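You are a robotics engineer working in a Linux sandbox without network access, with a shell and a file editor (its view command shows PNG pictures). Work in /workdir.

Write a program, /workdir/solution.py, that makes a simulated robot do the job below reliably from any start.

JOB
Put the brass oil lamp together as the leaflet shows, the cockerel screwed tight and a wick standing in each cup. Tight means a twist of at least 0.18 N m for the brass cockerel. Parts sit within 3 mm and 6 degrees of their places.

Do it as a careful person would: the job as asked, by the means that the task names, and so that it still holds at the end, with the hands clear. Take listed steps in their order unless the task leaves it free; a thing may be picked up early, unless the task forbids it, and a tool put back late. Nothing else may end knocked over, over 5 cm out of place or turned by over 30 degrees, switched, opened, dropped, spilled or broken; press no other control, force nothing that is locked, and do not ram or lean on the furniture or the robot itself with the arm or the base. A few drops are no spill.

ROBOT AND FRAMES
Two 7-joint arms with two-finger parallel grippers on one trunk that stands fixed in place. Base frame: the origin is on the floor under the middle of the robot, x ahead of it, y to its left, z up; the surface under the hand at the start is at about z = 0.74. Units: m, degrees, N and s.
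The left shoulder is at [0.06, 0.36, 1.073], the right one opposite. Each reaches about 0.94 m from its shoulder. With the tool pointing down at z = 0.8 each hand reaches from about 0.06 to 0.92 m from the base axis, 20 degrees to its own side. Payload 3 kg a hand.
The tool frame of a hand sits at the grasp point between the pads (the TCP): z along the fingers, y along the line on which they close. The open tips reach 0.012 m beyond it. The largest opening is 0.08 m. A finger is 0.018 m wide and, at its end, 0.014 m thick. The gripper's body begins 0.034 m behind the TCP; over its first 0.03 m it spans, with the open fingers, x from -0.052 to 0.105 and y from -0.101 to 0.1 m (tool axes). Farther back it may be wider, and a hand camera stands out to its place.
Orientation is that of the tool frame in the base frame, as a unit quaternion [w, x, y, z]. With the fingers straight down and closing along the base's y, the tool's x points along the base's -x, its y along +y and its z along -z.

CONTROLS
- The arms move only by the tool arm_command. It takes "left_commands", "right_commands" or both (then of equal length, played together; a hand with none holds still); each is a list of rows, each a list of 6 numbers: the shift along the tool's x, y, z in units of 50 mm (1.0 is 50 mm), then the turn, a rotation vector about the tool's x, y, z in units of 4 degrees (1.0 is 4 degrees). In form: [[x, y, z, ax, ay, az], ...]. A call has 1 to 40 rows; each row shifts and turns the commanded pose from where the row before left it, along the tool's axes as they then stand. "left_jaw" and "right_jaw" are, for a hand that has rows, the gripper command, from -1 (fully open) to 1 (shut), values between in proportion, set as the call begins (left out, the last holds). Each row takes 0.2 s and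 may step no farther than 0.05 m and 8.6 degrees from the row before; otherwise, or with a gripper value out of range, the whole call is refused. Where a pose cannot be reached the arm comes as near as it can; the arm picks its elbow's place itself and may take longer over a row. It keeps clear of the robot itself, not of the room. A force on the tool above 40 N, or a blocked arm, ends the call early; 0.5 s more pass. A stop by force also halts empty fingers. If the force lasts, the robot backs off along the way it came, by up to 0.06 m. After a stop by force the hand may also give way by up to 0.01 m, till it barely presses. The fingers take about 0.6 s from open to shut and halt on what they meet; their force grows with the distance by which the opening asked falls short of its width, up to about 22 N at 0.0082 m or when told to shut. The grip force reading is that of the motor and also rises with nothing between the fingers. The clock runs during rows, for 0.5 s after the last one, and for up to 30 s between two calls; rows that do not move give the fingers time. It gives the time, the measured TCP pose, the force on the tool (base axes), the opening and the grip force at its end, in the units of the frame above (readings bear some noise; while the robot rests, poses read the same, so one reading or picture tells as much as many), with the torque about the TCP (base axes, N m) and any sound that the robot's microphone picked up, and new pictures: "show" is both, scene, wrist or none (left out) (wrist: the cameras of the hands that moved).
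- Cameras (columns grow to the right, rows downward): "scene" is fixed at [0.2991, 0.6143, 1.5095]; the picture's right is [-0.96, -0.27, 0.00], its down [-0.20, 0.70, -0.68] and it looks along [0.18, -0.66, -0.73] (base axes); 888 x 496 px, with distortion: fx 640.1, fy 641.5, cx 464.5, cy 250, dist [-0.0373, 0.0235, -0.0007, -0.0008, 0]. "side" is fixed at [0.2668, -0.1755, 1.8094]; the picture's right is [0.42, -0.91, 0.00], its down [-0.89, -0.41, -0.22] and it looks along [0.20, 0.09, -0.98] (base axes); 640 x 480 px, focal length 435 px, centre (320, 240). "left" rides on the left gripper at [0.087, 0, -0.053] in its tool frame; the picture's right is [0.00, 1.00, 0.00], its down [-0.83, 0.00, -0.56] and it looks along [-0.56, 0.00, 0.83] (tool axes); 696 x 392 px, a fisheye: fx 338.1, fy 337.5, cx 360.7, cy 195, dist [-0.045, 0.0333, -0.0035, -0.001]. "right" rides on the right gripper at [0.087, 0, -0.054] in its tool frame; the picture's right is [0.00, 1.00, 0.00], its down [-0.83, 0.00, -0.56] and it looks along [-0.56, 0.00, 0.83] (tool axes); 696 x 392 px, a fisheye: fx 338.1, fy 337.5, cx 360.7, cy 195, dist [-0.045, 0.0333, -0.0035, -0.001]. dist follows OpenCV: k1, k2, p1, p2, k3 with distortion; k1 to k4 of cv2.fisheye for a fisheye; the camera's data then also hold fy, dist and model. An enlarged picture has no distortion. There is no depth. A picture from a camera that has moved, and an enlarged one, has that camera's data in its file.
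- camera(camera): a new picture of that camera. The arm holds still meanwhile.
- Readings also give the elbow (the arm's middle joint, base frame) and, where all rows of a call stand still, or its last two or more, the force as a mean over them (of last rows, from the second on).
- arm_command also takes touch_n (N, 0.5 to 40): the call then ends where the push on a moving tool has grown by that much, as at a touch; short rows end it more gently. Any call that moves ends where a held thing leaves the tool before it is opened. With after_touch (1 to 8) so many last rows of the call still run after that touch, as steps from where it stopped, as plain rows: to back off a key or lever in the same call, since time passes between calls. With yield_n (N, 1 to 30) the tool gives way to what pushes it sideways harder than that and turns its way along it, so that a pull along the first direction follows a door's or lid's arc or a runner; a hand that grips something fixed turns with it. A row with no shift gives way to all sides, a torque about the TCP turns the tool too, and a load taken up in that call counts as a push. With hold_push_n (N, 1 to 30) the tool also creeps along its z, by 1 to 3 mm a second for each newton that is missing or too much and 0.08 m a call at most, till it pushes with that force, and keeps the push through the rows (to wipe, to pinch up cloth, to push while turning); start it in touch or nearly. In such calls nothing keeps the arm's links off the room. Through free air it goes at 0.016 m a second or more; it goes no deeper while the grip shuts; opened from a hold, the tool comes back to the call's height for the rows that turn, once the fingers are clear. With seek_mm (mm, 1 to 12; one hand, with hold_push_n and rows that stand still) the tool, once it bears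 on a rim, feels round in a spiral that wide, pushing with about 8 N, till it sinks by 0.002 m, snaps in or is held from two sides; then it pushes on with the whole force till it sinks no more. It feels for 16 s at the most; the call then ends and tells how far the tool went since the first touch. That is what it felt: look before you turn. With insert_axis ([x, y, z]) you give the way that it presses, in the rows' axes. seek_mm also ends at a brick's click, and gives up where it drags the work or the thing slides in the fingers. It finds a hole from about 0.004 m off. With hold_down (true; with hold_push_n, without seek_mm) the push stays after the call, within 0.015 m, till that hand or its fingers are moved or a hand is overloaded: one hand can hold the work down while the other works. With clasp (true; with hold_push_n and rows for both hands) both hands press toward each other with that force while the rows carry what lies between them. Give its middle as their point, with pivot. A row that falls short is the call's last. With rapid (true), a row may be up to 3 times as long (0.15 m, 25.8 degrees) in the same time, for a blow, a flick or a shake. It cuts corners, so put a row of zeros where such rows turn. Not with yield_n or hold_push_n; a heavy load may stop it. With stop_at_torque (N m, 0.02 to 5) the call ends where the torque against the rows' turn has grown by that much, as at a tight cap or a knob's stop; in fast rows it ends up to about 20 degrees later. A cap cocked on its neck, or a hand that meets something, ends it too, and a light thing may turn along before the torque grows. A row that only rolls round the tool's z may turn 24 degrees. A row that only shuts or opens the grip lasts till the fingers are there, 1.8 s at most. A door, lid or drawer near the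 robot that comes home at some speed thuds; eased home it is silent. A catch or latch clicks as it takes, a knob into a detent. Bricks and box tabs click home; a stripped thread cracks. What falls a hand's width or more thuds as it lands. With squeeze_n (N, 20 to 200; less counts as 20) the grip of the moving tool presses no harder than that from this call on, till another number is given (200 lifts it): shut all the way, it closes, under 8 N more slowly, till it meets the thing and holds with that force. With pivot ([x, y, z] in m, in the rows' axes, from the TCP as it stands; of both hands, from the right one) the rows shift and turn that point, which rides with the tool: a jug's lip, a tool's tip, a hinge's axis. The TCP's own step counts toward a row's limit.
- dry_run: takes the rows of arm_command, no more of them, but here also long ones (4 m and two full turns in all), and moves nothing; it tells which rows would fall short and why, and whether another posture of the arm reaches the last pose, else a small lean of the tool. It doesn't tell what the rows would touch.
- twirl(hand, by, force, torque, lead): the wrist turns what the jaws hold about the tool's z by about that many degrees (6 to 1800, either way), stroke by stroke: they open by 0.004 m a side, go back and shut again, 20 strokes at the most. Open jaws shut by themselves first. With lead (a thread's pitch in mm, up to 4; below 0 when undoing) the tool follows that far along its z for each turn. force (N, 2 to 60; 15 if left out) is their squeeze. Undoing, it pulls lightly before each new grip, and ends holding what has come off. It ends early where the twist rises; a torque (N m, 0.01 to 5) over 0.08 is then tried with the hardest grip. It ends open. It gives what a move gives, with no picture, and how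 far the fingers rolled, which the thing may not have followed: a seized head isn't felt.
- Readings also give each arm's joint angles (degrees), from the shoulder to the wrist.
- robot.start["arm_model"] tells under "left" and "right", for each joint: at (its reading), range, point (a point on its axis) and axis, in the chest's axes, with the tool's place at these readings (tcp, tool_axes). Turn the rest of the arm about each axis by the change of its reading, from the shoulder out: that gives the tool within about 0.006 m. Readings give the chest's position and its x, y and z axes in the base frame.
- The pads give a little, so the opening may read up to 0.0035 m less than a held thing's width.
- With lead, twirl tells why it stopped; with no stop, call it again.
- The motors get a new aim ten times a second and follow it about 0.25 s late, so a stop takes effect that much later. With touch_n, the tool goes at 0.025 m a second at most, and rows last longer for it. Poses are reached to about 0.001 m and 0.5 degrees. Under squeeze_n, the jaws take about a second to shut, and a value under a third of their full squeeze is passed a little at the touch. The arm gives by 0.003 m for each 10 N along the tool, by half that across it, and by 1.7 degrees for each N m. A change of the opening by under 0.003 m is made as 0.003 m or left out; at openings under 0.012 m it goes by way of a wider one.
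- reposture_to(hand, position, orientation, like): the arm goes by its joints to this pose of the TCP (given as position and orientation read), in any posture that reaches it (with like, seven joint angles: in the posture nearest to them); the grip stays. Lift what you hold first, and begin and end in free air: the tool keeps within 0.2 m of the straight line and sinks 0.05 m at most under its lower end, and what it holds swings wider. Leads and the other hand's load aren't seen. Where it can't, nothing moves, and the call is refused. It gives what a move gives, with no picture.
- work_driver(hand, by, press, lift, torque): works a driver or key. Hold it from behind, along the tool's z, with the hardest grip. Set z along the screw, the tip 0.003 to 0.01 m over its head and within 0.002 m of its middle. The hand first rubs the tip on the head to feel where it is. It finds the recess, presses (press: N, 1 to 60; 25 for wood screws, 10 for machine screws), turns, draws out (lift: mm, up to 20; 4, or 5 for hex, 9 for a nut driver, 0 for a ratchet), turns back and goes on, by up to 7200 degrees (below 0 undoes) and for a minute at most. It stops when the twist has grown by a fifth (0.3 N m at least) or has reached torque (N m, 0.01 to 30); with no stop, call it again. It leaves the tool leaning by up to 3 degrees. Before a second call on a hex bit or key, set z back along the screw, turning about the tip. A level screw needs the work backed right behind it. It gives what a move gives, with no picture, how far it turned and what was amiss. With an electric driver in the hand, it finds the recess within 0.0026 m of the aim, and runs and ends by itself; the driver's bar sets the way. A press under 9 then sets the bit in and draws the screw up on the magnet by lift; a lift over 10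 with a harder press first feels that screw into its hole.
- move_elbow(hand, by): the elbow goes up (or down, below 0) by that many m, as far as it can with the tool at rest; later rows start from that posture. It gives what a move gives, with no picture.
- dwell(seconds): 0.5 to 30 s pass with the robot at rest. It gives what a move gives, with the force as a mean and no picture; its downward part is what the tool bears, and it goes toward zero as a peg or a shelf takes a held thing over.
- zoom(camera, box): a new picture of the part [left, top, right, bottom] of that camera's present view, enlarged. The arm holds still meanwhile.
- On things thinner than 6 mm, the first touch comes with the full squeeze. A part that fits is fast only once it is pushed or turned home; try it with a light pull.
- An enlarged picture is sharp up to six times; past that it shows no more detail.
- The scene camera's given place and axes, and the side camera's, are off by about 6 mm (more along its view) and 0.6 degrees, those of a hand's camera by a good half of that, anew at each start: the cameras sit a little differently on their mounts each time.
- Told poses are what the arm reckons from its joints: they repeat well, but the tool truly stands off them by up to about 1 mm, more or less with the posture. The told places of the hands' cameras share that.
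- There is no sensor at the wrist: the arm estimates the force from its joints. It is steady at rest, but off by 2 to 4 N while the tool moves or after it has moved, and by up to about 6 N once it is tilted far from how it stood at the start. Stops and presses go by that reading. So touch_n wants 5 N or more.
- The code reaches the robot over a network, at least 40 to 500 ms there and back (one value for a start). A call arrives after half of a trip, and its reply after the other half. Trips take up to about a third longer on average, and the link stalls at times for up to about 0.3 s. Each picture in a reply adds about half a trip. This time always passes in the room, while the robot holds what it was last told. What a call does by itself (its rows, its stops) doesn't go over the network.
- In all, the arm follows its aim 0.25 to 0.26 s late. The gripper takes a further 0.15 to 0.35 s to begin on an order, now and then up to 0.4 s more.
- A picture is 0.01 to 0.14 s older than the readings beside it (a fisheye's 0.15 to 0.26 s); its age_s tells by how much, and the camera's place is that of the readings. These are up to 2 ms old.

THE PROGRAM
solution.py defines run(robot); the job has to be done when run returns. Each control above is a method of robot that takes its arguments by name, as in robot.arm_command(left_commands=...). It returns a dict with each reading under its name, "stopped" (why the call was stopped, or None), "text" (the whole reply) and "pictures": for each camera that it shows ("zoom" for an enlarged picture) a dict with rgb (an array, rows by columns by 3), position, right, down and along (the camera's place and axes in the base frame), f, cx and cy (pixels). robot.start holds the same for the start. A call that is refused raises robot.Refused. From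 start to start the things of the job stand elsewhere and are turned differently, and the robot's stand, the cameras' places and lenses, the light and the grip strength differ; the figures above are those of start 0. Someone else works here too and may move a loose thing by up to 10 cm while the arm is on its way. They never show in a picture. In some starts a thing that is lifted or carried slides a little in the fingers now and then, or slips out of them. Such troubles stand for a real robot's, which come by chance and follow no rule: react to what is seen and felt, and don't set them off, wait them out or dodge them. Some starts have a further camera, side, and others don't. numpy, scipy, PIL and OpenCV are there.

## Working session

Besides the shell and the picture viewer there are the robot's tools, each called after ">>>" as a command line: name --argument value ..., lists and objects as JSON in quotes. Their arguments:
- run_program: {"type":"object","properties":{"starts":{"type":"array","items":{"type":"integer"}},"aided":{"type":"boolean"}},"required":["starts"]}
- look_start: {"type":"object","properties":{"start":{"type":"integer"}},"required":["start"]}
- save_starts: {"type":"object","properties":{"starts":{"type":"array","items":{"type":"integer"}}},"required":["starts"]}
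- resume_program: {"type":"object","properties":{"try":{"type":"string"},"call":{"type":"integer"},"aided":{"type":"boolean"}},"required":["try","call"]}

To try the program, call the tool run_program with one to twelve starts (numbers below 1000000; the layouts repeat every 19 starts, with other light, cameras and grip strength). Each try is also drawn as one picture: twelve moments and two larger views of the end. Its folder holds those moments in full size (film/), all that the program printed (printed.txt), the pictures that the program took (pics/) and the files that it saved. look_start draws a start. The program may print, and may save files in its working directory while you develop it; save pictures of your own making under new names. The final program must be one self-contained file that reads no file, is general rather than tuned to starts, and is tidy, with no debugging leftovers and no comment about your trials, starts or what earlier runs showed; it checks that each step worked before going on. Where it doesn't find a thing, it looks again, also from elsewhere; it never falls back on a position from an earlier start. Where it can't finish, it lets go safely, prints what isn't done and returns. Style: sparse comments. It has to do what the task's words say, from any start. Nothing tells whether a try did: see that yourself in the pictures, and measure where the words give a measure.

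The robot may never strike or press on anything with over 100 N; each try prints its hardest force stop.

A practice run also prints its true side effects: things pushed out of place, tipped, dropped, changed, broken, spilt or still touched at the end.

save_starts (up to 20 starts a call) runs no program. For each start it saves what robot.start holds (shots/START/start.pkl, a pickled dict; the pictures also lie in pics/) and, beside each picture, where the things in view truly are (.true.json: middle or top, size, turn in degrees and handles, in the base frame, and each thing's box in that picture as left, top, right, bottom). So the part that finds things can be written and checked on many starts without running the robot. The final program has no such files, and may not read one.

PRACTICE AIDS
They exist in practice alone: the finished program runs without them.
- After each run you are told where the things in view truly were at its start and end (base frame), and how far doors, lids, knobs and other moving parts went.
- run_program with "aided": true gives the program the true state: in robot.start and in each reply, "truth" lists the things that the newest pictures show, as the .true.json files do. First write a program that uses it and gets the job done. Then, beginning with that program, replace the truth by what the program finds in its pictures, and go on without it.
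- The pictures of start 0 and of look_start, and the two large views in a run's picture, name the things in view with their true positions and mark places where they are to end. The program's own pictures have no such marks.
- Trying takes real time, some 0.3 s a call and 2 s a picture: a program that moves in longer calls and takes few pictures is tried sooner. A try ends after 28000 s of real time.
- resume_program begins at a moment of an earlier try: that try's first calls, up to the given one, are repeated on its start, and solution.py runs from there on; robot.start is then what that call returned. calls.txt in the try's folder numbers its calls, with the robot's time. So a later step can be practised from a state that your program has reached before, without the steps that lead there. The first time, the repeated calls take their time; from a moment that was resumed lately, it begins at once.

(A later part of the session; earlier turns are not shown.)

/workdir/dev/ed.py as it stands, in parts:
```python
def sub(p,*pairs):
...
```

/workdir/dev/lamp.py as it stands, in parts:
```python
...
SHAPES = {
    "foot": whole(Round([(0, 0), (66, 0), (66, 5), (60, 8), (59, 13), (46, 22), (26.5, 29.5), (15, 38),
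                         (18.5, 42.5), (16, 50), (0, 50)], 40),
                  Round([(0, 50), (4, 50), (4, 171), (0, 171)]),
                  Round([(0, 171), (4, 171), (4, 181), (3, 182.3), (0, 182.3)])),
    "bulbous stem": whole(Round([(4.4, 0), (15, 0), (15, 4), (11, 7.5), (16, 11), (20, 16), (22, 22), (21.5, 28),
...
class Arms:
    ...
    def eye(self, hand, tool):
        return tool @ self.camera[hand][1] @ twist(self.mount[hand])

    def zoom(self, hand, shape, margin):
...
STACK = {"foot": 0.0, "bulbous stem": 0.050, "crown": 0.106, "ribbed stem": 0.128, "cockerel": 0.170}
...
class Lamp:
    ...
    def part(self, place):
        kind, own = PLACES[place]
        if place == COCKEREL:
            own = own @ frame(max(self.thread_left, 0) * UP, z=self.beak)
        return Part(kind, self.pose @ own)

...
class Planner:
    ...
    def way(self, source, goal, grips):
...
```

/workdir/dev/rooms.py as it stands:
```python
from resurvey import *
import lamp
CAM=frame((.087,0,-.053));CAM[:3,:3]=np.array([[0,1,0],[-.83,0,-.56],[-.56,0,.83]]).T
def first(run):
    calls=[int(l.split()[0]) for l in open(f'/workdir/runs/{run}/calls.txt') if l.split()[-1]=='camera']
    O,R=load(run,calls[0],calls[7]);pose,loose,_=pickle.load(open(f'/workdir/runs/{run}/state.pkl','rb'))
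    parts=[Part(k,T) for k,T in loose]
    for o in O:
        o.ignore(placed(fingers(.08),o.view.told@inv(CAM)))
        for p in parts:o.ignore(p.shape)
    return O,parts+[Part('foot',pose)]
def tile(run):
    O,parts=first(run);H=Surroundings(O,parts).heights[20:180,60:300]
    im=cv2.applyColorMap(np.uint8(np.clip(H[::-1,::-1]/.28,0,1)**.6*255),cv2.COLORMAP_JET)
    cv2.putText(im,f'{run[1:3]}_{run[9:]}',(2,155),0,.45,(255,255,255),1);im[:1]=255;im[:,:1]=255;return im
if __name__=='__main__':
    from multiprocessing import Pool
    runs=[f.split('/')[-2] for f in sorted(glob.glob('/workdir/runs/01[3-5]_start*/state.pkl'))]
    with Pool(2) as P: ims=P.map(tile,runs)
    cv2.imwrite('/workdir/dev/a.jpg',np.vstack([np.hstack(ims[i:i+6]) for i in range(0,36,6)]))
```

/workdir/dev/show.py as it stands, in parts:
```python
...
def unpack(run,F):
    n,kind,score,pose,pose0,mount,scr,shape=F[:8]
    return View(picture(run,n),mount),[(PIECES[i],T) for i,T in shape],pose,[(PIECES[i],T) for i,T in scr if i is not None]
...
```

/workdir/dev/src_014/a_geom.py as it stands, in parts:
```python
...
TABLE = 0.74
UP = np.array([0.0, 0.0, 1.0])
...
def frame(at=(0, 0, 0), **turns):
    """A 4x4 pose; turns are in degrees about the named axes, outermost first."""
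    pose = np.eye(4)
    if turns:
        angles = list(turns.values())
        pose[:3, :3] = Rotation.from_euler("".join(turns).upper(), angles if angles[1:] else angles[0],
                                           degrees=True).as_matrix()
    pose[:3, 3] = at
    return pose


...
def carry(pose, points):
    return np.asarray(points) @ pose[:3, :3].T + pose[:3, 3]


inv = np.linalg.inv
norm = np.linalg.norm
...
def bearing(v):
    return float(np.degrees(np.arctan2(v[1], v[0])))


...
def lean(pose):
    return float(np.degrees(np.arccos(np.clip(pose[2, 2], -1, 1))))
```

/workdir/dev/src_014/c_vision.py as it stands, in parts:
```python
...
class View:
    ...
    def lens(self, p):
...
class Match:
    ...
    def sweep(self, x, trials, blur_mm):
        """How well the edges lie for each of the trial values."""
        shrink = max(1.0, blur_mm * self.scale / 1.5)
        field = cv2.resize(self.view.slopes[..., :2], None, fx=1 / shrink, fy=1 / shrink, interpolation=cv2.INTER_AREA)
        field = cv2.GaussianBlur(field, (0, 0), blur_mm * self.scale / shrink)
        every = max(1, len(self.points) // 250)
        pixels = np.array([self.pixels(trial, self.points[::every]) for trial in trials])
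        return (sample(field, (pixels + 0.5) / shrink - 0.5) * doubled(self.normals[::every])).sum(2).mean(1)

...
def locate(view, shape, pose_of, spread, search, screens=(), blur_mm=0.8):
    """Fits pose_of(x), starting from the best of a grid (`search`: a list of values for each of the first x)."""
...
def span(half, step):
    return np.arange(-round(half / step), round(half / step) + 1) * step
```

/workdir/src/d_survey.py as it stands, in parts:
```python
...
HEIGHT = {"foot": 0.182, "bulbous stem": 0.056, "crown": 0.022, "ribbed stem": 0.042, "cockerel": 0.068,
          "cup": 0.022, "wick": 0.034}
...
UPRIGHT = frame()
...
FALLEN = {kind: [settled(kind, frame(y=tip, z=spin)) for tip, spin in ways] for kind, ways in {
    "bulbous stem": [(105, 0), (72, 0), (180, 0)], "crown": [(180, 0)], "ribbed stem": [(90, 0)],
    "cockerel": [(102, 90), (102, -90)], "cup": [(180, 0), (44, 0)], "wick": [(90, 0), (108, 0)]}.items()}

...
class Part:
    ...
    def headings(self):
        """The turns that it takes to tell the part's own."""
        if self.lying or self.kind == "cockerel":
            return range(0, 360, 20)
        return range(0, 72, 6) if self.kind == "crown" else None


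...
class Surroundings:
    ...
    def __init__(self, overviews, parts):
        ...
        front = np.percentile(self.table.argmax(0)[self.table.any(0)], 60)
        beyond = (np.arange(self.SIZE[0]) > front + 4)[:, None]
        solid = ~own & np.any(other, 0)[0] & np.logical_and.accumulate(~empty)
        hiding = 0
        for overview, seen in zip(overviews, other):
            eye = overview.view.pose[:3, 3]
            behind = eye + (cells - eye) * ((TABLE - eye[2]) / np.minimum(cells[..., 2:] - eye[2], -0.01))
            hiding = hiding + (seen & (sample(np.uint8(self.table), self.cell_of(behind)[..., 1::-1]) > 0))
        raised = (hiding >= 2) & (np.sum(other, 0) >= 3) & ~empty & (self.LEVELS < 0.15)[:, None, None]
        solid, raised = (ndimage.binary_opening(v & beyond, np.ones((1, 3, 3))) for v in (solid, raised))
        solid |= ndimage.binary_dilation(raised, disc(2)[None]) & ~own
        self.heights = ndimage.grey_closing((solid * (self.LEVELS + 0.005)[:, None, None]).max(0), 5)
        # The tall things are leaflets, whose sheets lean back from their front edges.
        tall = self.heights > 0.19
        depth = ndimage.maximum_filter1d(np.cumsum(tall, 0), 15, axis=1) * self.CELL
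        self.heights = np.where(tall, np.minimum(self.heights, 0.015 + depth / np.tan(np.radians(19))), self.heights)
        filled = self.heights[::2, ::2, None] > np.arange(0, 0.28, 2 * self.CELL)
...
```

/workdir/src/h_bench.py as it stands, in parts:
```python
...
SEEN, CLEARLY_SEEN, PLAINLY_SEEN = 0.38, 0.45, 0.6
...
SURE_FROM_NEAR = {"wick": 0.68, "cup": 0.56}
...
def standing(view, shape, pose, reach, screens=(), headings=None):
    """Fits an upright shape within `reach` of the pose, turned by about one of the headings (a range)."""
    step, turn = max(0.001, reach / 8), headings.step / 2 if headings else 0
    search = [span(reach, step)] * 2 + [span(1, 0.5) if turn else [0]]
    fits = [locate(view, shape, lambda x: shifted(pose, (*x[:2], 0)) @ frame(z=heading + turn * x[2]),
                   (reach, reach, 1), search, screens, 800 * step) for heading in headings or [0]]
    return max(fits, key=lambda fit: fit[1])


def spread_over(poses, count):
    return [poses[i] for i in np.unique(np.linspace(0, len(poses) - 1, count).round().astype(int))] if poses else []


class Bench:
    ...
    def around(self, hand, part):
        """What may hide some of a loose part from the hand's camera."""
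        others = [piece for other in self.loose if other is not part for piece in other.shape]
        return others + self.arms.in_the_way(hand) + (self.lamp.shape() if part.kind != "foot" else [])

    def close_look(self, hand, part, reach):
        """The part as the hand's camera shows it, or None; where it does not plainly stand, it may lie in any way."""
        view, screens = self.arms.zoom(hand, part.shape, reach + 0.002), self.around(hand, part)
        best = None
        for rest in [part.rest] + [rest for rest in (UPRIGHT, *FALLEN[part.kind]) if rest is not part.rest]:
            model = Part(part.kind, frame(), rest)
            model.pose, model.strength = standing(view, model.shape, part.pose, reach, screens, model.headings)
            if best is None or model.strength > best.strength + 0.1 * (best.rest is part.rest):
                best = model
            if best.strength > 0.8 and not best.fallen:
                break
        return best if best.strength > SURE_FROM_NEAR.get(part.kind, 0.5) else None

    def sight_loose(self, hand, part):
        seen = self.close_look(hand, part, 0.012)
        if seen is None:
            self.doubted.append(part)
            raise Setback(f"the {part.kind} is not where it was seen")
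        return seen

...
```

View /workdir/dev/a.jpg

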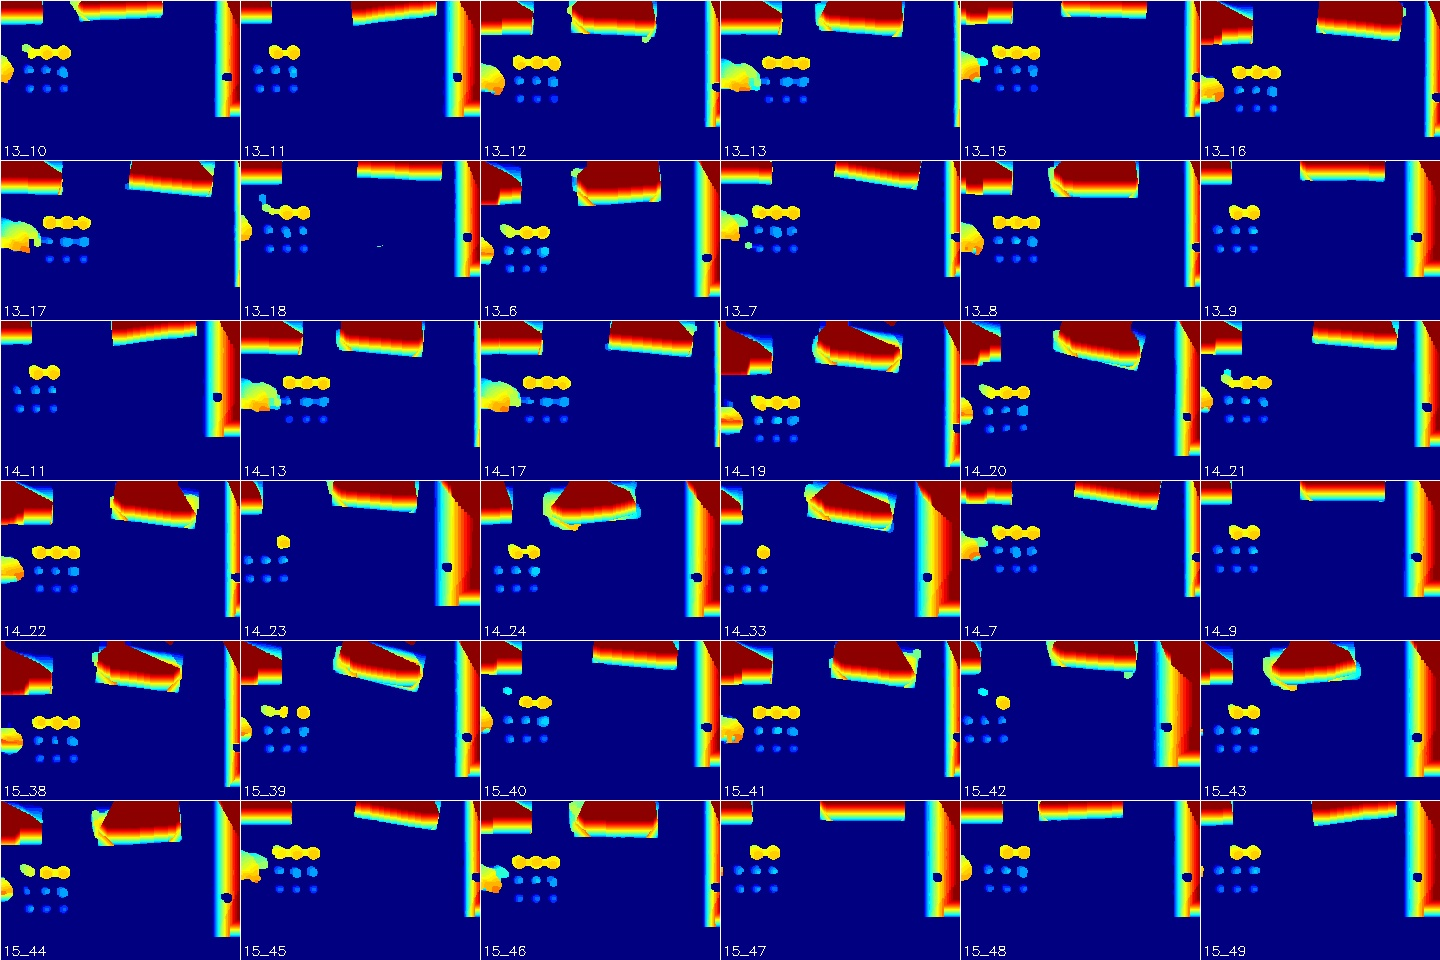

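```bash
cd /workdir
python3 - <<'EOF'
import sys; sys.path.insert(0,'/workdir/dev')
from ed import sub
sub('src/d_survey.py',("(hiding >= 2) & (np.sum(other, 0) >= 3) & ~empty & (self","(hiding >= 2) & (np.sum(other, 0) >= 3) & ~empty & ~own & (self"),
('''"bulbous stem": [(105, 0), (72, 0), (180, 0)], "crown": [(180, 0)], "ribbed stem": [(90, 0)],
    "cockerel": [(102, 90), (102, -90)], "cup": [(180, 0), (44, 0)], "wick": [(90, 0), (108, 0)]}.items()}''',
'''"bulbous stem": [(105, 0), (75, 0), (180, 0)], "crown": [(180, 0)], "ribbed stem": [(90, 0)],
    "cockerel": [(102, 90), (102, -90), (79, 180), (90, 0)], "cup": [(180, 0), (44, 0), (18, 0)],
    "wick": [(90, 0), (108, 0)]}.items()}'''))
sub('src/a_geom.py',(("    if turns:\n","    pose[:3, 3] = at"),'''    for axis, degrees in turns.items():
        pose[:3, :3] = pose[:3, :3] @ cv2.Rodrigues(np.eye(3)["xyz".index(axis)] * np.radians(degrees))[0]
'''))
sub('src/c_vision.py',("        pixels = np.array([self.pixels(trial, self.points[::every]) for trial in trials])\n",
"""        poses = np.array([self.place(trial) for trial in trials])
        pixels = self.view.lens(self.points[::every] @ poses[:, :3, :3].transpose(0, 2, 1) + poses[:, None, :3, 3])
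"""))
EOF
sh dev/build.sh; cat > dev/closebench.py <<'EOF'
from show import *
import re,time,lamp
def cases():
    out=[]
    for f in sorted(glob.glob('/workdir/runs/01[5-9]_start*/log.txt')):
        run=f.split('/')[-2];FF=fits(run);seen=set()
        for l in open(f):
            m=re.match(r'\[(\d+) .*close_look -> ([a-z ]+) r([\d.]+) from [\d.]+/(\d+) \(([-\d.]+),([-\d.]+)\) (\S+) err\(([-\d. ]+)\) tilt(\d+)',l)
            if not m: continue
            n,kind,r=int(m[1]),m[2],float(m[3]);C=[F for F in FF if F[0]==n]
            if not C: continue
            best=max(C,key=lambda F:F[2]);at=np.array([float(m[5]),float(m[6])])
            e=np.array(m[8].split(),float)[:2]/1000
            if m[7]=='None': true=at-e
            else:
                sh=inv(SHAPES[kind][0][1]);own=best[3]@best[7][0][1]@sh;true=carry(own,HEIGHT[kind]/2*UP)[:2]-e if kind!='crown' else own[:2,3]-e
            tilt=int(m[9]);d=norm(true-at)
            if tilt==0 and d<.025 and (r<.015 and n%7): continue
            key=(kind,round(at[0],2),round(at[1],2),r);k=sum(1 for s in seen if s[:4]==key);seen.add(key+(n,))
            if k<3: out.append((run,n,kind,r,at,true,tilt if d<.035 else -1,int(m[4]),C[0]))
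    return out
def one(c):
    run,n,kind,r,at,true,tilt,l0,F=c
    view,_,_,screens=unpack(run,F)
    rest=min([UPRIGHT]+FALLEN[kind],key=lambda T:abs(lean(T)-l0))
    t=time.process_time();p=any_way(view,Part(kind,frame((*at,TABLE)),rest),r*REACH,screens)
    return run[9:],n,kind,r,tilt,round(lean(p.rest)),p.strength,norm(p.pose[:2,3]-true)*1000,time.process_time()-t
REACH=1
if __name__=='__main__':
    from multiprocessing import Pool
    import collections
    C=[c for c in cases() if len(sys.argv)<2 or any(c[2].startswith(a) for a in sys.argv[1:])];D=collections.defaultdict(list)
    with Pool(2) as P:
        for run,n,kind,r,tilt,l,s,d,t in P.imap(one,C): D[kind[:4],tilt].append((s,f"{s:.2f}"[1:]+(f"/{l}" if l!=tilt and tilt>=0 else '')+(f"!{d:.0f}mm[{run}:{n}]" if d>3 and tilt>=0 else ''),t))
    for k in sorted(D): print(k,'%.1fs'%np.mean([v[2] for v in D[k]]),*[v[1] for v in sorted(D[k])][(-6 if k[1]<0 else 0):][:16])
EOF
python3 - <<'EOF'
import sys; sys.path.insert(0,'/workdir/dev')
from ed import sub
sub('src/h_bench.py',
(("    step, turn = max(0.001","    search = "),"    step, turn = np.clip(reach / 10, 0.001, 0.0016), headings.step / 2 if headings else 0\n"),
("def spread_over(",'''def leaning(view, part, screens):
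    """Fits a lying part anew, free to tip and roll since it may lean on something."""
    half = HEIGHT[part.kind] / 2 * UP
    middle, attitude = carry(part.rest, half), frame() @ part.rest
    attitude[:3, 3] = 0

    def pose_of(x):
        return part.pose @ frame(middle + x[2:5], z=x[5], y=x[0]) @ attitude @ frame(-half, z=x[1])

    rolls = span(32, 8) if part.kind == "cockerel" else [0]
    pose, score = locate(view, SHAPES[part.kind], pose_of, (8, 10, 0.004, 0.004, 0.002, 5),
                         [span(12, 4), rolls] + [span(0.004, 0.001)] * 2, screens)
    base = frame((*carry(pose, half)[:2], TABLE), z=bearing(pose[:, 2]))
    return Part(part.kind, base, inv(base) @ pose, score)


def any_way(view, part, reach, screens):
    """The best fit near the part; where it does not plainly rest as was thought, it may rest in any way."""
    fits = []
    for rest in [part.rest] + [rest for rest in (UPRIGHT, *FALLEN[part.kind]) if rest is not part.rest]:
        fit = Part(part.kind, frame(), rest)
        fit.pose, fit.strength = standing(view, fit.shape, part.pose, reach, screens, fit.headings)
        fits.append(fit)
        if fit.strength > (0.65 if fit.kind in STACK else 0.8):
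            return fit
    free = [leaning(view, fit, screens) for fit in fits if fit.lying]
    return max(fits + free, key=lambda fit: fit.strength + 0.05 * (fit in fits) + 0.07 * (fit is fits[0]))


def spread_over('''),
(("    def close_look(self","    def sight_loose"),'''    def close_look(self, hand, part, reach):
        """The loose part as the hand's camera shows it, or None."""
        seen = any_way(self.arms.zoom(hand, part.shape, reach + 0.002), part, reach, self.around(hand, part))
        return seen if seen.strength > SURE_FROM_NEAR.get(part.kind, SEEN) else None

'''))
EOF
sh dev/build.sh; cd dev; time OMP_NUM_THREADS=1 python3 closebench.py
```

```text
('bulb', 0) 0.1s .83 .84 .86 .87
('bulb', 75) 3.4s .68 .68 .70 .71 .76 .80 .83
('bulb', 105) 2.2s .77 .79 .79 .80
('bulb', 109) 4.8s .25/75!4mm[45:130] .66 .68 .72 .74 .75
('cock', -1) 13.9s .16 .16 .17 .18 .19 .52
('cock', 0) 1.9s .68 .82
('cock', 79) 12.8s .53 .62 .63 .64 .65 .67
('cock', 102) 12.5s .19!18mm[44:306] .20/0!27mm[49:335] .20!16mm[44:302] .20!38mm[44:298] .25/79!53mm[49:329] .31/79!53mm[49:332] .50 .50 .51 .51 .52 .52 .53 .57 .58 .60
('crow', 0) 1.8s .58 .69 .73 .76 .78
('cup', -1) 4.4s .20 .23 .24 .28 .28 .36
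('cup', 0) 0.1s .83 .88 .89 .94 .96
('cup', 14) 3.9s .15/0!49mm[44:282] .26/44!20mm[44:286] .29/49!13mm[44:278] .73/44!6mm[44:310] .86/18 .87/18 .87 .88/15 .90 .95
('cup', 23) 4.4s .86 .86 .87 .89 .90 .94
('cup', 180) 2.1s .71 .74 .80 .80 .81 .82
('ribb', -1) 2.4s .21 .23 .28
('ribb', 0) 0.1s .86 .87 .91
('ribb', 90) 2.2s .34/0!22mm[38:261] .63 .65 .67 .67 .68 .70 .71/91 .74 .75 .79
('wick', 0) 0.0s .97 .99 .00!3mm[49:637]
('wick', 90) 1.5s .79 .81 .81 .82
('wick', 108) 1.6s .82/90 .83 .88 .91 .93 .97 .98
real	6m37.226s
user	12m55.807s
sys	0m10.971s
```

```bash
cd /workdir; ls; ls src dev; wc -l src/*.py
```

```text
dev
pics
runs
shots
solution.py
src
start0
dev:
a.jpg
b.jpg
base.py
build.sh
cal.py
closebench.py
collect.py
data.py
ed.py
empty.py
exp_elbow.py
hough.py
lamp.py
lay.png
lay.py
m_left0.jpg
m_left1.jpg
m_left2.jpg
m_right0.jpg
m_right1.jpg
m_right2.jpg
m_scene0.jpg
m_scene1.jpg
m_scene2.jpg
m_side0.jpg
m_side1.jpg
m_side2.jpg
mk.sh
mkdrop.sh
mkworld.py
mm.txt
mock.py
mockfall.py
mockmove.py
mont.py
mounts.pkl
moves.py
resurvey.py
right.py
rooms.py
sheet.py
show.py
sight.pkl
solution_011.py
src_011
src_013
src_014
t1.py
t2.py
t3.py
t4.py
t5.py
t6.py
t7.py
t8.py
t9.py
tail.py
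tplan.py
tsurv.py
viz.py
wickstat.py
worlds
worlds.pkl
worlds.py

src:
a_geom.py
b_shapes.py
c_vision.py
d_survey.py
e_hand.py
f_arms.py
g_plan.py
h_bench.py
i_handling.py
j_job.py
   70 src/a_geom.py
  163 src/b_shapes.py
  150 src/c_vision.py
  222 src/d_survey.py
   87 src/e_hand.py
  159 src/f_arms.py
  240 src/g_plan.py
  289 src/h_bench.py
  264 src/i_handling.py
  302 src/j_job.py
 1946 total
```

```bash
cd /workdir; cat src/a_geom.py src/b_shapes.py src/c_vision.py
```

```text
"""Puts the brass oil lamp together: stems, crown, cockerel, five cups and five wicks."""
import itertools
from dataclasses import dataclass, field

import cv2
import numpy as np
from scipy import ndimage
from scipy.optimize import least_squares, linear_sum_assignment
from scipy.spatial.transform import Rotation

TABLE = 0.74
UP = np.array([0.0, 0.0, 1.0])
HANDS = ("left", "right")


# ---------------------------------------------------------------- frames

def frame(at=(0, 0, 0), **turns):
    """A 4x4 pose; turns are in degrees about the named axes, outermost first."""
    pose = np.eye(4)
    for axis, degrees in turns.items():
        pose[:3, :3] = pose[:3, :3] @ cv2.Rodrigues(np.eye(3)["xyz".index(axis)] * np.radians(degrees))[0]
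    pose[:3, 3] = at
    return pose


def twist(six):
    pose = frame(six[:3])
    pose[:3, :3] = cv2.Rodrigues(np.array(six[3:], float))[0]
    return pose


def shifted(pose, by):
    moved = pose.copy()
    moved[:3, 3] += by
    return moved


def carry(pose, points):
    return np.asarray(points) @ pose[:3, :3].T + pose[:3, 3]


inv = np.linalg.inv
norm = np.linalg.norm


def unit(v):
    return v / np.maximum(norm(v, axis=-1, keepdims=True), 1e-12)


def wrap(degrees, period=360):
    return (degrees + period / 2) % period - period / 2


def bearing(v):
    return float(np.degrees(np.arctan2(v[1], v[0])))


def toward(degrees):
    return np.array([np.cos(np.radians(degrees)), np.sin(np.radians(degrees)), 0.0])


def apart(a, b):
    return float(norm(a[:2, 3] - b[:2, 3]))


def lean(pose):
    return float(np.degrees(np.arccos(np.clip(pose[2, 2], -1, 1))))


# ---------------------------------------------------------------- shapes

class Piece:
    """A solid made from an anticlockwise polygon (mm); corners sharper than `crease` show as edges."""
    CELL = 0.00025

    def __init__(self, polygon, crease=25):
        self.corners = np.array(polygon, float) / 1000
        self.sides = np.roll(self.corners, -1, 0) - self.corners
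        self.normals = unit(self.sides[:, ::-1] * [1, -1])
        self.sharp = (self.normals * np.roll(self.normals, 1, 0)).sum(1) < np.cos(np.radians(crease))
        self.outline = np.vstack([np.linspace(a, a + d, int(norm(d) / 0.005) + 1, endpoint=False)
                                  for a, d in zip(self.corners, self.sides)])

    def fill(self, corners):
        self.origin = corners.min(0) - 0.001
        cells = np.round((corners - self.origin) / self.CELL).astype(np.int32)
        grid = np.zeros(cells.max(0)[::-1] + 4, np.uint8)
        self.grid = cv2.erode(cv2.fillPoly(grid, [cells], 1), np.ones((5, 5), np.uint8)) > 0

    def covers(self, a, b):
        col = np.clip((a - self.origin[0]) / self.CELL + 0.5, 0, self.grid.shape[1] - 1).astype(int)
        row = np.clip((b - self.origin[1]) / self.CELL + 0.5, 0, self.grid.shape[0] - 1).astype(int)
        return self.grid[row, col]

    def hides(self, points, eye):
        way = unit(eye - points)
        along = ((self.middle - points) * way).sum(1)
        chord = self.radius ** 2 - ((self.middle - points) ** 2).sum(1) + along ** 2
        half = np.sqrt(np.maximum(chord, 0))
        near = (chord > 0) & (along + half > 0)
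        steps = np.linspace(np.maximum(along - half, 0)[near], (along + half)[near], 16 + int(self.radius / 0.0009)).T
        hidden = np.zeros(len(points), bool)
        hidden[near] = self.holds(points[near, None] + steps[..., None] * way[near, None]).any(1)
        return hidden


def dotted(a, b, spacing=0.0012):
    count = int(np.clip(norm(b - a) / spacing, 1, 40))
    return a + (np.arange(count)[:, None] + 0.5) / count * (b - a), np.tile(unit(b - a), (count, 1))


class Round(Piece):
    """The polygon, as (radius, height), turned about z."""

    def __init__(self, polygon, crease=25):
        super().__init__(polygon, crease)
        r, z = self.corners.T
        self.fill(np.c_[np.where(r > 0, r, -0.002), z])
        self.middle = UP * (z.min() + z.max()) / 2
        self.radius = np.hypot(r, z - self.middle[2]).max()
        turn = np.linspace(0, 2 * np.pi, 20, endpoint=False)
        rims = [np.c_[a * np.cos(turn), a * np.sin(turn), b + 0 * turn] for a, b in self.corners]
        self.facets = [np.vstack([rims[i - 1], rims[i]]) for i in range(len(r)) if r[i - 1] + r[i] > 0]
        self.skin = np.array([a * toward(t) + b * UP for a, b in self.outline
                              for t in np.linspace(0, 360, int(a / 0.001) + 1, endpoint=False)])

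    def holds(self, p):
        return self.covers(np.hypot(p[..., 0], p[..., 1]), p[..., 2])

    def edges(self, eye):
        out, azimuth = np.hypot(*eye[:2]) + 1e-9, np.arctan2(eye[1], eye[0])
        for i, (r, z) in enumerate(self.corners):
            if r > 0:
                turn = np.linspace(0, 2 * np.pi, int(np.clip(r / 0.0002, 16, 110)), endpoint=False)
                sight = np.c_[out * np.cos(turn - azimuth) - r, eye[2] - z + 0 * turn]
                before, after = sight @ self.normals[i - 1] > 0, sight @ self.normals[i] > 0
                turn = turn[(before != after) | (self.sharp[i] & after)]
                cos, sin = np.cos(turn), np.sin(turn)
                yield np.c_[r * cos, r * sin, z + 0 * turn], np.c_[-sin, cos, 0 * turn]
            (nr, nz), (dr, dz) = self.normals[i], self.sides[i]
            if r + dr > 0 and abs(nr * r - nz * (eye[2] - z)) < abs(nr) * out:
                spread = np.arccos((nr * r - nz * (eye[2] - z)) / (nr * out))
                for way in (toward(np.degrees(azimuth + spread)), toward(np.degrees(azimuth - spread))):
                    yield dotted(r * way + z * UP, (r + dr) * way + (z + dz) * UP)


class Slab(Piece):
    """The polygon, as (x, z), drawn out along y."""

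    def __init__(self, polygon, thickness, crease=25):
        super().__init__(polygon, crease)
        self.fill(self.corners)
        self.half = np.array([0, thickness / 2000, 0])
        self.flat = np.insert(self.corners, 1, 0, axis=1)
        self.middle = (self.flat.min(0) + self.flat.max(0)) / 2
        self.radius = norm(self.flat + self.half - self.middle, axis=1).max()
        self.facets = [self.flat + self.half, self.flat - self.half]
        self.facets += [np.array([a + self.half, b + self.half, b - self.half, a - self.half])
                        for a, b in zip(self.flat, np.roll(self.flat, 1, 0))]
        self.skin = np.vstack([np.insert(self.outline, 1, y, axis=1) for y in (self.half[1], -self.half[1])])

    def holds(self, p):
        return (np.abs(p[..., 1]) < self.half[1] - 0.0004) & self.covers(p[..., 0], p[..., 2])

    def edges(self, eye):
        facing = ((eye[[0, 2]] - self.corners) * self.normals).sum(1) > 0
        for i, (a, b) in enumerate(zip(self.flat, np.roll(self.flat, -1, 0))):
            for side in (self.half, -self.half):
                if facing[i] or (eye - side) @ side > 0:
                    yield dotted(a + side, b + side)
            if facing[i] != facing[i - 1] or (facing[i] and self.sharp[i]):
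                yield dotted(a + self.half, a - self.half)


def placed(shape, pose):
    """A shape is a list of (piece, pose)."""
    return [(piece, pose @ own) for piece, own in shape]


def skin_of(shape):
    return np.vstack([np.empty((0, 3))] + [carry(pose, piece.skin) for piece, pose in shape])


def visible_edges(shape, eye, screens=()):
    """Points and directions of the shape's edges that neither it nor the screens hide from the eye."""
    points, ways = [], []
    for piece, pose in shape:
        for p, w in piece.edges(carry(inv(pose), eye)):
            points.append(carry(pose, p))
            ways.append(w @ pose[:3, :3].T)
    points, ways = np.vstack(points), np.vstack(ways)
    for piece, pose in [*shape, *screens]:
        back = inv(pose)
        shown = ~piece.hides(carry(back, points), carry(back, eye))
        points, ways = points[shown], ways[shown]
    return points, ways


RING_RADIUS = 0.066
RINGS = [frame(z=72 * i) @ frame((RING_RADIUS, 0, 0)) for i in range(5)]
RING = Round([(10.4, 0), (15.5, 0), (15.5, 6), (12, 6), (10.4, 4.4)])
SPOKE = Slab([(13, 1), (51, 1), (51, 5), (13, 5)], 7)
COCKEREL_PLATE = [
    (3.5, 20), (2.5, 27.5), (10, 30.7), (14.7, 37.5), (15.3, 45), (15.6, 53), (17, 54), (16.3, 57), (21.5, 59),
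    (16.5, 61.8), (17.3, 64.6), (15, 64.3), (13.5, 67.8), (11.8, 65.2), (9, 66.6), (8.8, 61.5), (6, 50.5),
    (2, 46.3), (-4.5, 47.5), (-8, 53.5), (-12.5, 60.4), (-18.6, 61.3), (-22.6, 57.8), (-19, 57), (-23.2, 50.8),
    (-18.3, 50.5), (-22.3, 43.3), (-17.3, 44.5), (-18.7, 36.5), (-13, 38.5), (-8.5, 31), (-2.3, 27.5), (-3.3, 20)]


def whole(*pieces):
    return [(piece, frame()) for piece in pieces]


SHAPES = {
    "foot": whole(Round([(0, 0), (66, 0), (66, 5), (60, 8), (59, 13), (46, 22), (26.5, 29.5), (15, 38),
                         (18.5, 42.5), (16, 50), (0, 50)], 40),
                  Round([(0, 50), (4, 50), (4, 171), (0, 171)]),
                  Round([(0, 171), (4, 171), (4, 181), (3, 182.3), (0, 182.3)])),
    "bulbous stem": whole(Round([(4.4, 0), (15, 0), (15, 4), (11, 7.5), (16, 11), (20, 16), (22, 22), (21.5, 28),
                                 (18, 35), (13.5, 42), (10.3, 47), (10, 50), (14, 52), (14, 56), (4.4, 56)])),
    "crown": whole(Round([(4.4, 0), (14, 0), (14, 22), (4.4, 22)]))
    + [(RING, ring) for ring in RINGS] + [(SPOKE, frame(z=72 * i)) for i in range(5)],
    "ribbed stem": whole(Round([(4.4, 0), (13.5, 0), (13.5, 4), (10.5, 8.5), (13.2, 12.5), (10.5, 16.5), (13.2, 20.5),
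                                (10.5, 24.5), (13.2, 28.5), (10.5, 32.5), (13.5, 38), (13.5, 42), (4.4, 42)], 40)),
    "cockerel": whole(Round([(0, 0), (15, 0), (15, 13.3), (12, 17.5), (4, 21), (0, 21)]), Slab(COCKEREL_PLATE, 8)),
    "cup": whole(Round([(0, 0), (9.7, 0), (9.7, 7), (16, 7), (21.5, 11.5), (22, 15), (22, 22), (20.5, 22), (19.5, 14.5),
                        (12, 11), (0, 11)], 50)),
    "wick": whole(Round([(0, 0), (6, 0), (9, 3), (9, 10.5), (7, 13.5), (3.4, 17), (3, 28), (1, 34),
                         (0, 34)], 100)),
}


# ---------------------------------------------------------------- pictures

class View:
    """A picture with its lens; `told` is the camera's pose as reported, `mount` the correction found for it."""

    def __init__(self, picture, mount=None):
        self.rgb = picture["rgb"]
        self.focal = np.array([picture["f"], picture.get("fy", picture["f"])])
        self.centre = np.array([picture["cx"], picture["cy"]], float)
        self.fisheye = picture["dist"] if picture.get("model") == "fisheye" else None
        self.told = frame(picture["position"])
        self.told[:3, :3] = np.array([picture["right"], picture["down"], picture["along"]]).T
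        self.mount = np.zeros(6) if mount is None else mount
        self._slopes = None

    @property
    def pose(self):
        return self.told @ twist(self.mount)

    def lens(self, p):
        depth = np.maximum(p[..., 2:], 1e-3)
        if self.fisheye is None:
            return self.centre + self.focal * p[..., :2] / depth
        off = norm(p[..., :2], axis=-1, keepdims=True) + 1e-9
        angle = np.arctan2(off, depth)
        bent = angle * (1 + sum(k * angle ** (2 * i + 2) for i, k in enumerate(self.fisheye)))
        return self.centre + self.focal * p[..., :2] * bent / off

    def pixels(self, points):
        return self.lens(carry(inv(self.pose), points))

    def on_level(self, pixels, z):
        flat = (np.array(pixels, float) - self.centre) / self.focal
        if self.fisheye is not None:
            flat = cv2.fisheye.undistortPoints(flat.reshape(-1, 1, 2), np.eye(3), np.array(self.fisheye))
        rays = np.insert(flat.reshape(-1, 2), 2, 1, axis=1) @ self.pose[:3, :3].T
        return self.pose[:3, 3] + rays * (z - self.pose[2, 3]) / np.minimum(rays[:, 2:], -1e-3)

    def shows(self, pixels, border=4):
        return ((pixels > border) & (pixels < np.array(self.rgb.shape[1::-1]) - 1 - border)).all(-1)

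    @property
    def slopes(self):
        """Per pixel: how clearly an edge runs there (0 to 1), as a vector at twice its angle, and its steepness."""
        if self._slopes is None:
            image = cv2.GaussianBlur(np.sqrt(self.rgb.astype(np.float32) + 4), (0, 0), 1.3)
            dx, dy = (cv2.Sobel(image, -1, i, 1 - i, scale=1 / 8) for i in (1, 0))
            cos, sin = (dx * dx - dy * dy).sum(2), 2 * (dx * dy).sum(2)
            power = np.hypot(cos, sin)
            clear = 1 / (power + max(12 * np.median(power), 0.01))
            self._slopes = np.dstack([cos * clear, sin * clear, np.sqrt(power)])
        return self._slopes


def sample(image, pixels):
    spots = pixels.reshape(-1, pixels.shape[-2], 2).astype(np.float32)
    return cv2.remap(image, spots, None, cv2.INTER_LINEAR).reshape(*pixels.shape[:-1], *image.shape[2:])


def doubled(normals):
    return np.stack([normals[..., 0] ** 2 - normals[..., 1] ** 2, 2 * normals[..., 0] * normals[..., 1]], -1)


class Match:
    """A shape's edges laid over one picture. `place(x)` is the shape's pose as the camera sees it."""

    def __init__(self, view, shape, place, screens=()):
        self.view, self.shape, self.place = view, shape, place
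        self.screens = placed(screens, inv(view.pose))

    def lay(self, x):
        back = inv(self.place(x))
        points, ways = visible_edges(self.shape, back[:3, 3], placed(self.screens, back))
        pixels = self.pixels(x, points)
        along = unit(self.pixels(x, points + 1e-4 * ways) - pixels)
        shown = self.view.shows(pixels)
        self.points, self.normals = points[shown], along[shown, ::-1] * [1, -1]
        self.scale = self.view.focal[0] / 1000 / norm(carry(self.place(x), points.mean(0))) if len(points) else 1
        return len(self.points) >= 20

    def pixels(self, x, points=None):
        return self.view.lens(carry(self.place(x), self.points if points is None else points))

    def sweep(self, x, trials, blur_mm):
        """How well the edges lie for each of the trial values."""
        shrink = max(1.0, blur_mm * self.scale / 1.5)
        field = cv2.resize(self.view.slopes[..., :2], None, fx=1 / shrink, fy=1 / shrink, interpolation=cv2.INTER_AREA)
        field = cv2.GaussianBlur(field, (0, 0), blur_mm * self.scale / shrink)
        every = max(1, len(self.points) // 250)
        poses = np.array([self.place(trial) for trial in trials])
        pixels = self.view.lens(self.points[::every] @ poses[:, :3, :3].transpose(0, 2, 1) + poses[:, None, :3, 3])
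        return (sample(field, (pixels + 0.5) / shrink - 0.5) * doubled(self.normals[::every])).sum(2).mean(1)

    def nearest(self, x, reach):
        """For each point, how far along its normal the best edge lies (pixels), and how clear that edge is."""
        steps = np.arange(-int(reach) - 2, int(reach) + 3)
        seen = sample(self.view.slopes, self.pixels(x)[:, None] + steps[:, None] * self.normals[:, None])
        clear = (seen[..., :2] * doubled(self.normals)[:, None]).sum(2)[:, 1:-1]
        before, steep, after = seen[:, :-2, 2], seen[:, 1:-1, 2], seen[:, 2:, 2]
        clear = np.where((steep > before) & (steep >= after), np.maximum(clear, 0), 0)
        offsets = steps[1:-1] + (after - before) / np.maximum(2 * (2 * steep - before - after), 1e-6)
        best = np.arange(len(seen)), np.argmax(clear / (1 + (steps[1:-1] / reach) ** 2), 1)
        return np.where(clear[best] > 0, offsets[best], 0), clear[best]

    def score(self, x):
        tolerance = max(1.2, 0.3 * self.scale)
        offsets, clear = self.nearest(x, 2 * tolerance)
        return float(np.mean((np.abs(offsets) < tolerance) * np.minimum(clear / 0.5, 1)))


def refine(matches, x, spread, reaches_mm=(1.5, 1.0, 0.7, 0.5, 0.4, 0.4)):
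    """Least-squares fit of x to the matches; `spread` is how far each value may be expected to be from zero."""
    x, spread = np.array(x, float), np.array(spread, float)
    for i, reach_mm in enumerate(reaches_mm):
        if i % 3 == 0 and not all([match.lay(x) for match in matches]):
            return x, 0.0
        rows, misses, weights = [], [], []
        for match in matches:
            reach = max(2.0, reach_mm * match.scale)
            offsets, clear = match.nearest(x, reach)
            base = match.pixels(x)
            rows.append(np.array([((match.pixels(x + d) - base) * match.normals).sum(1)
                                  for d in np.diag(spread * 1e-3)]).T * 1e3 / reach)
            misses.append(offsets / reach)
            weights.append(clear ** 2)
        rows, misses, weights = np.vstack(rows), np.concatenate(misses), np.concatenate(weights)
        step = np.zeros(len(x))
        for _ in range(4):
            w = weights / (1 + (2.5 * (misses - rows @ step)) ** 2)
            step = np.linalg.solve(rows.T * w @ rows + np.eye(len(x)), rows.T * w @ misses - x / spread)
        x += step * spread
    return x, min(match.score(x) for match in matches)


def locate(view, shape, pose_of, spread, search, screens=(), blur_mm=0.8):
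    """Fits pose_of(x), starting from the best of a grid (`search`: a list of values for each of the first x)."""
    to_camera = inv(view.pose)
    match = Match(view, shape, lambda x: to_camera @ pose_of(x), screens)
    x = np.zeros(len(spread))
    if not match.lay(x):
        return pose_of(x), 0.0
    trials = np.array([[*values, *x[len(values):]] for values in itertools.product(*search)])
    x, score = refine([match], trials[np.argmax(match.sweep(x, trials, blur_mm))], spread)
    return pose_of(x), score


def span(half, step):
    return np.arange(-round(half / step), round(half / step) + 1) * step
```

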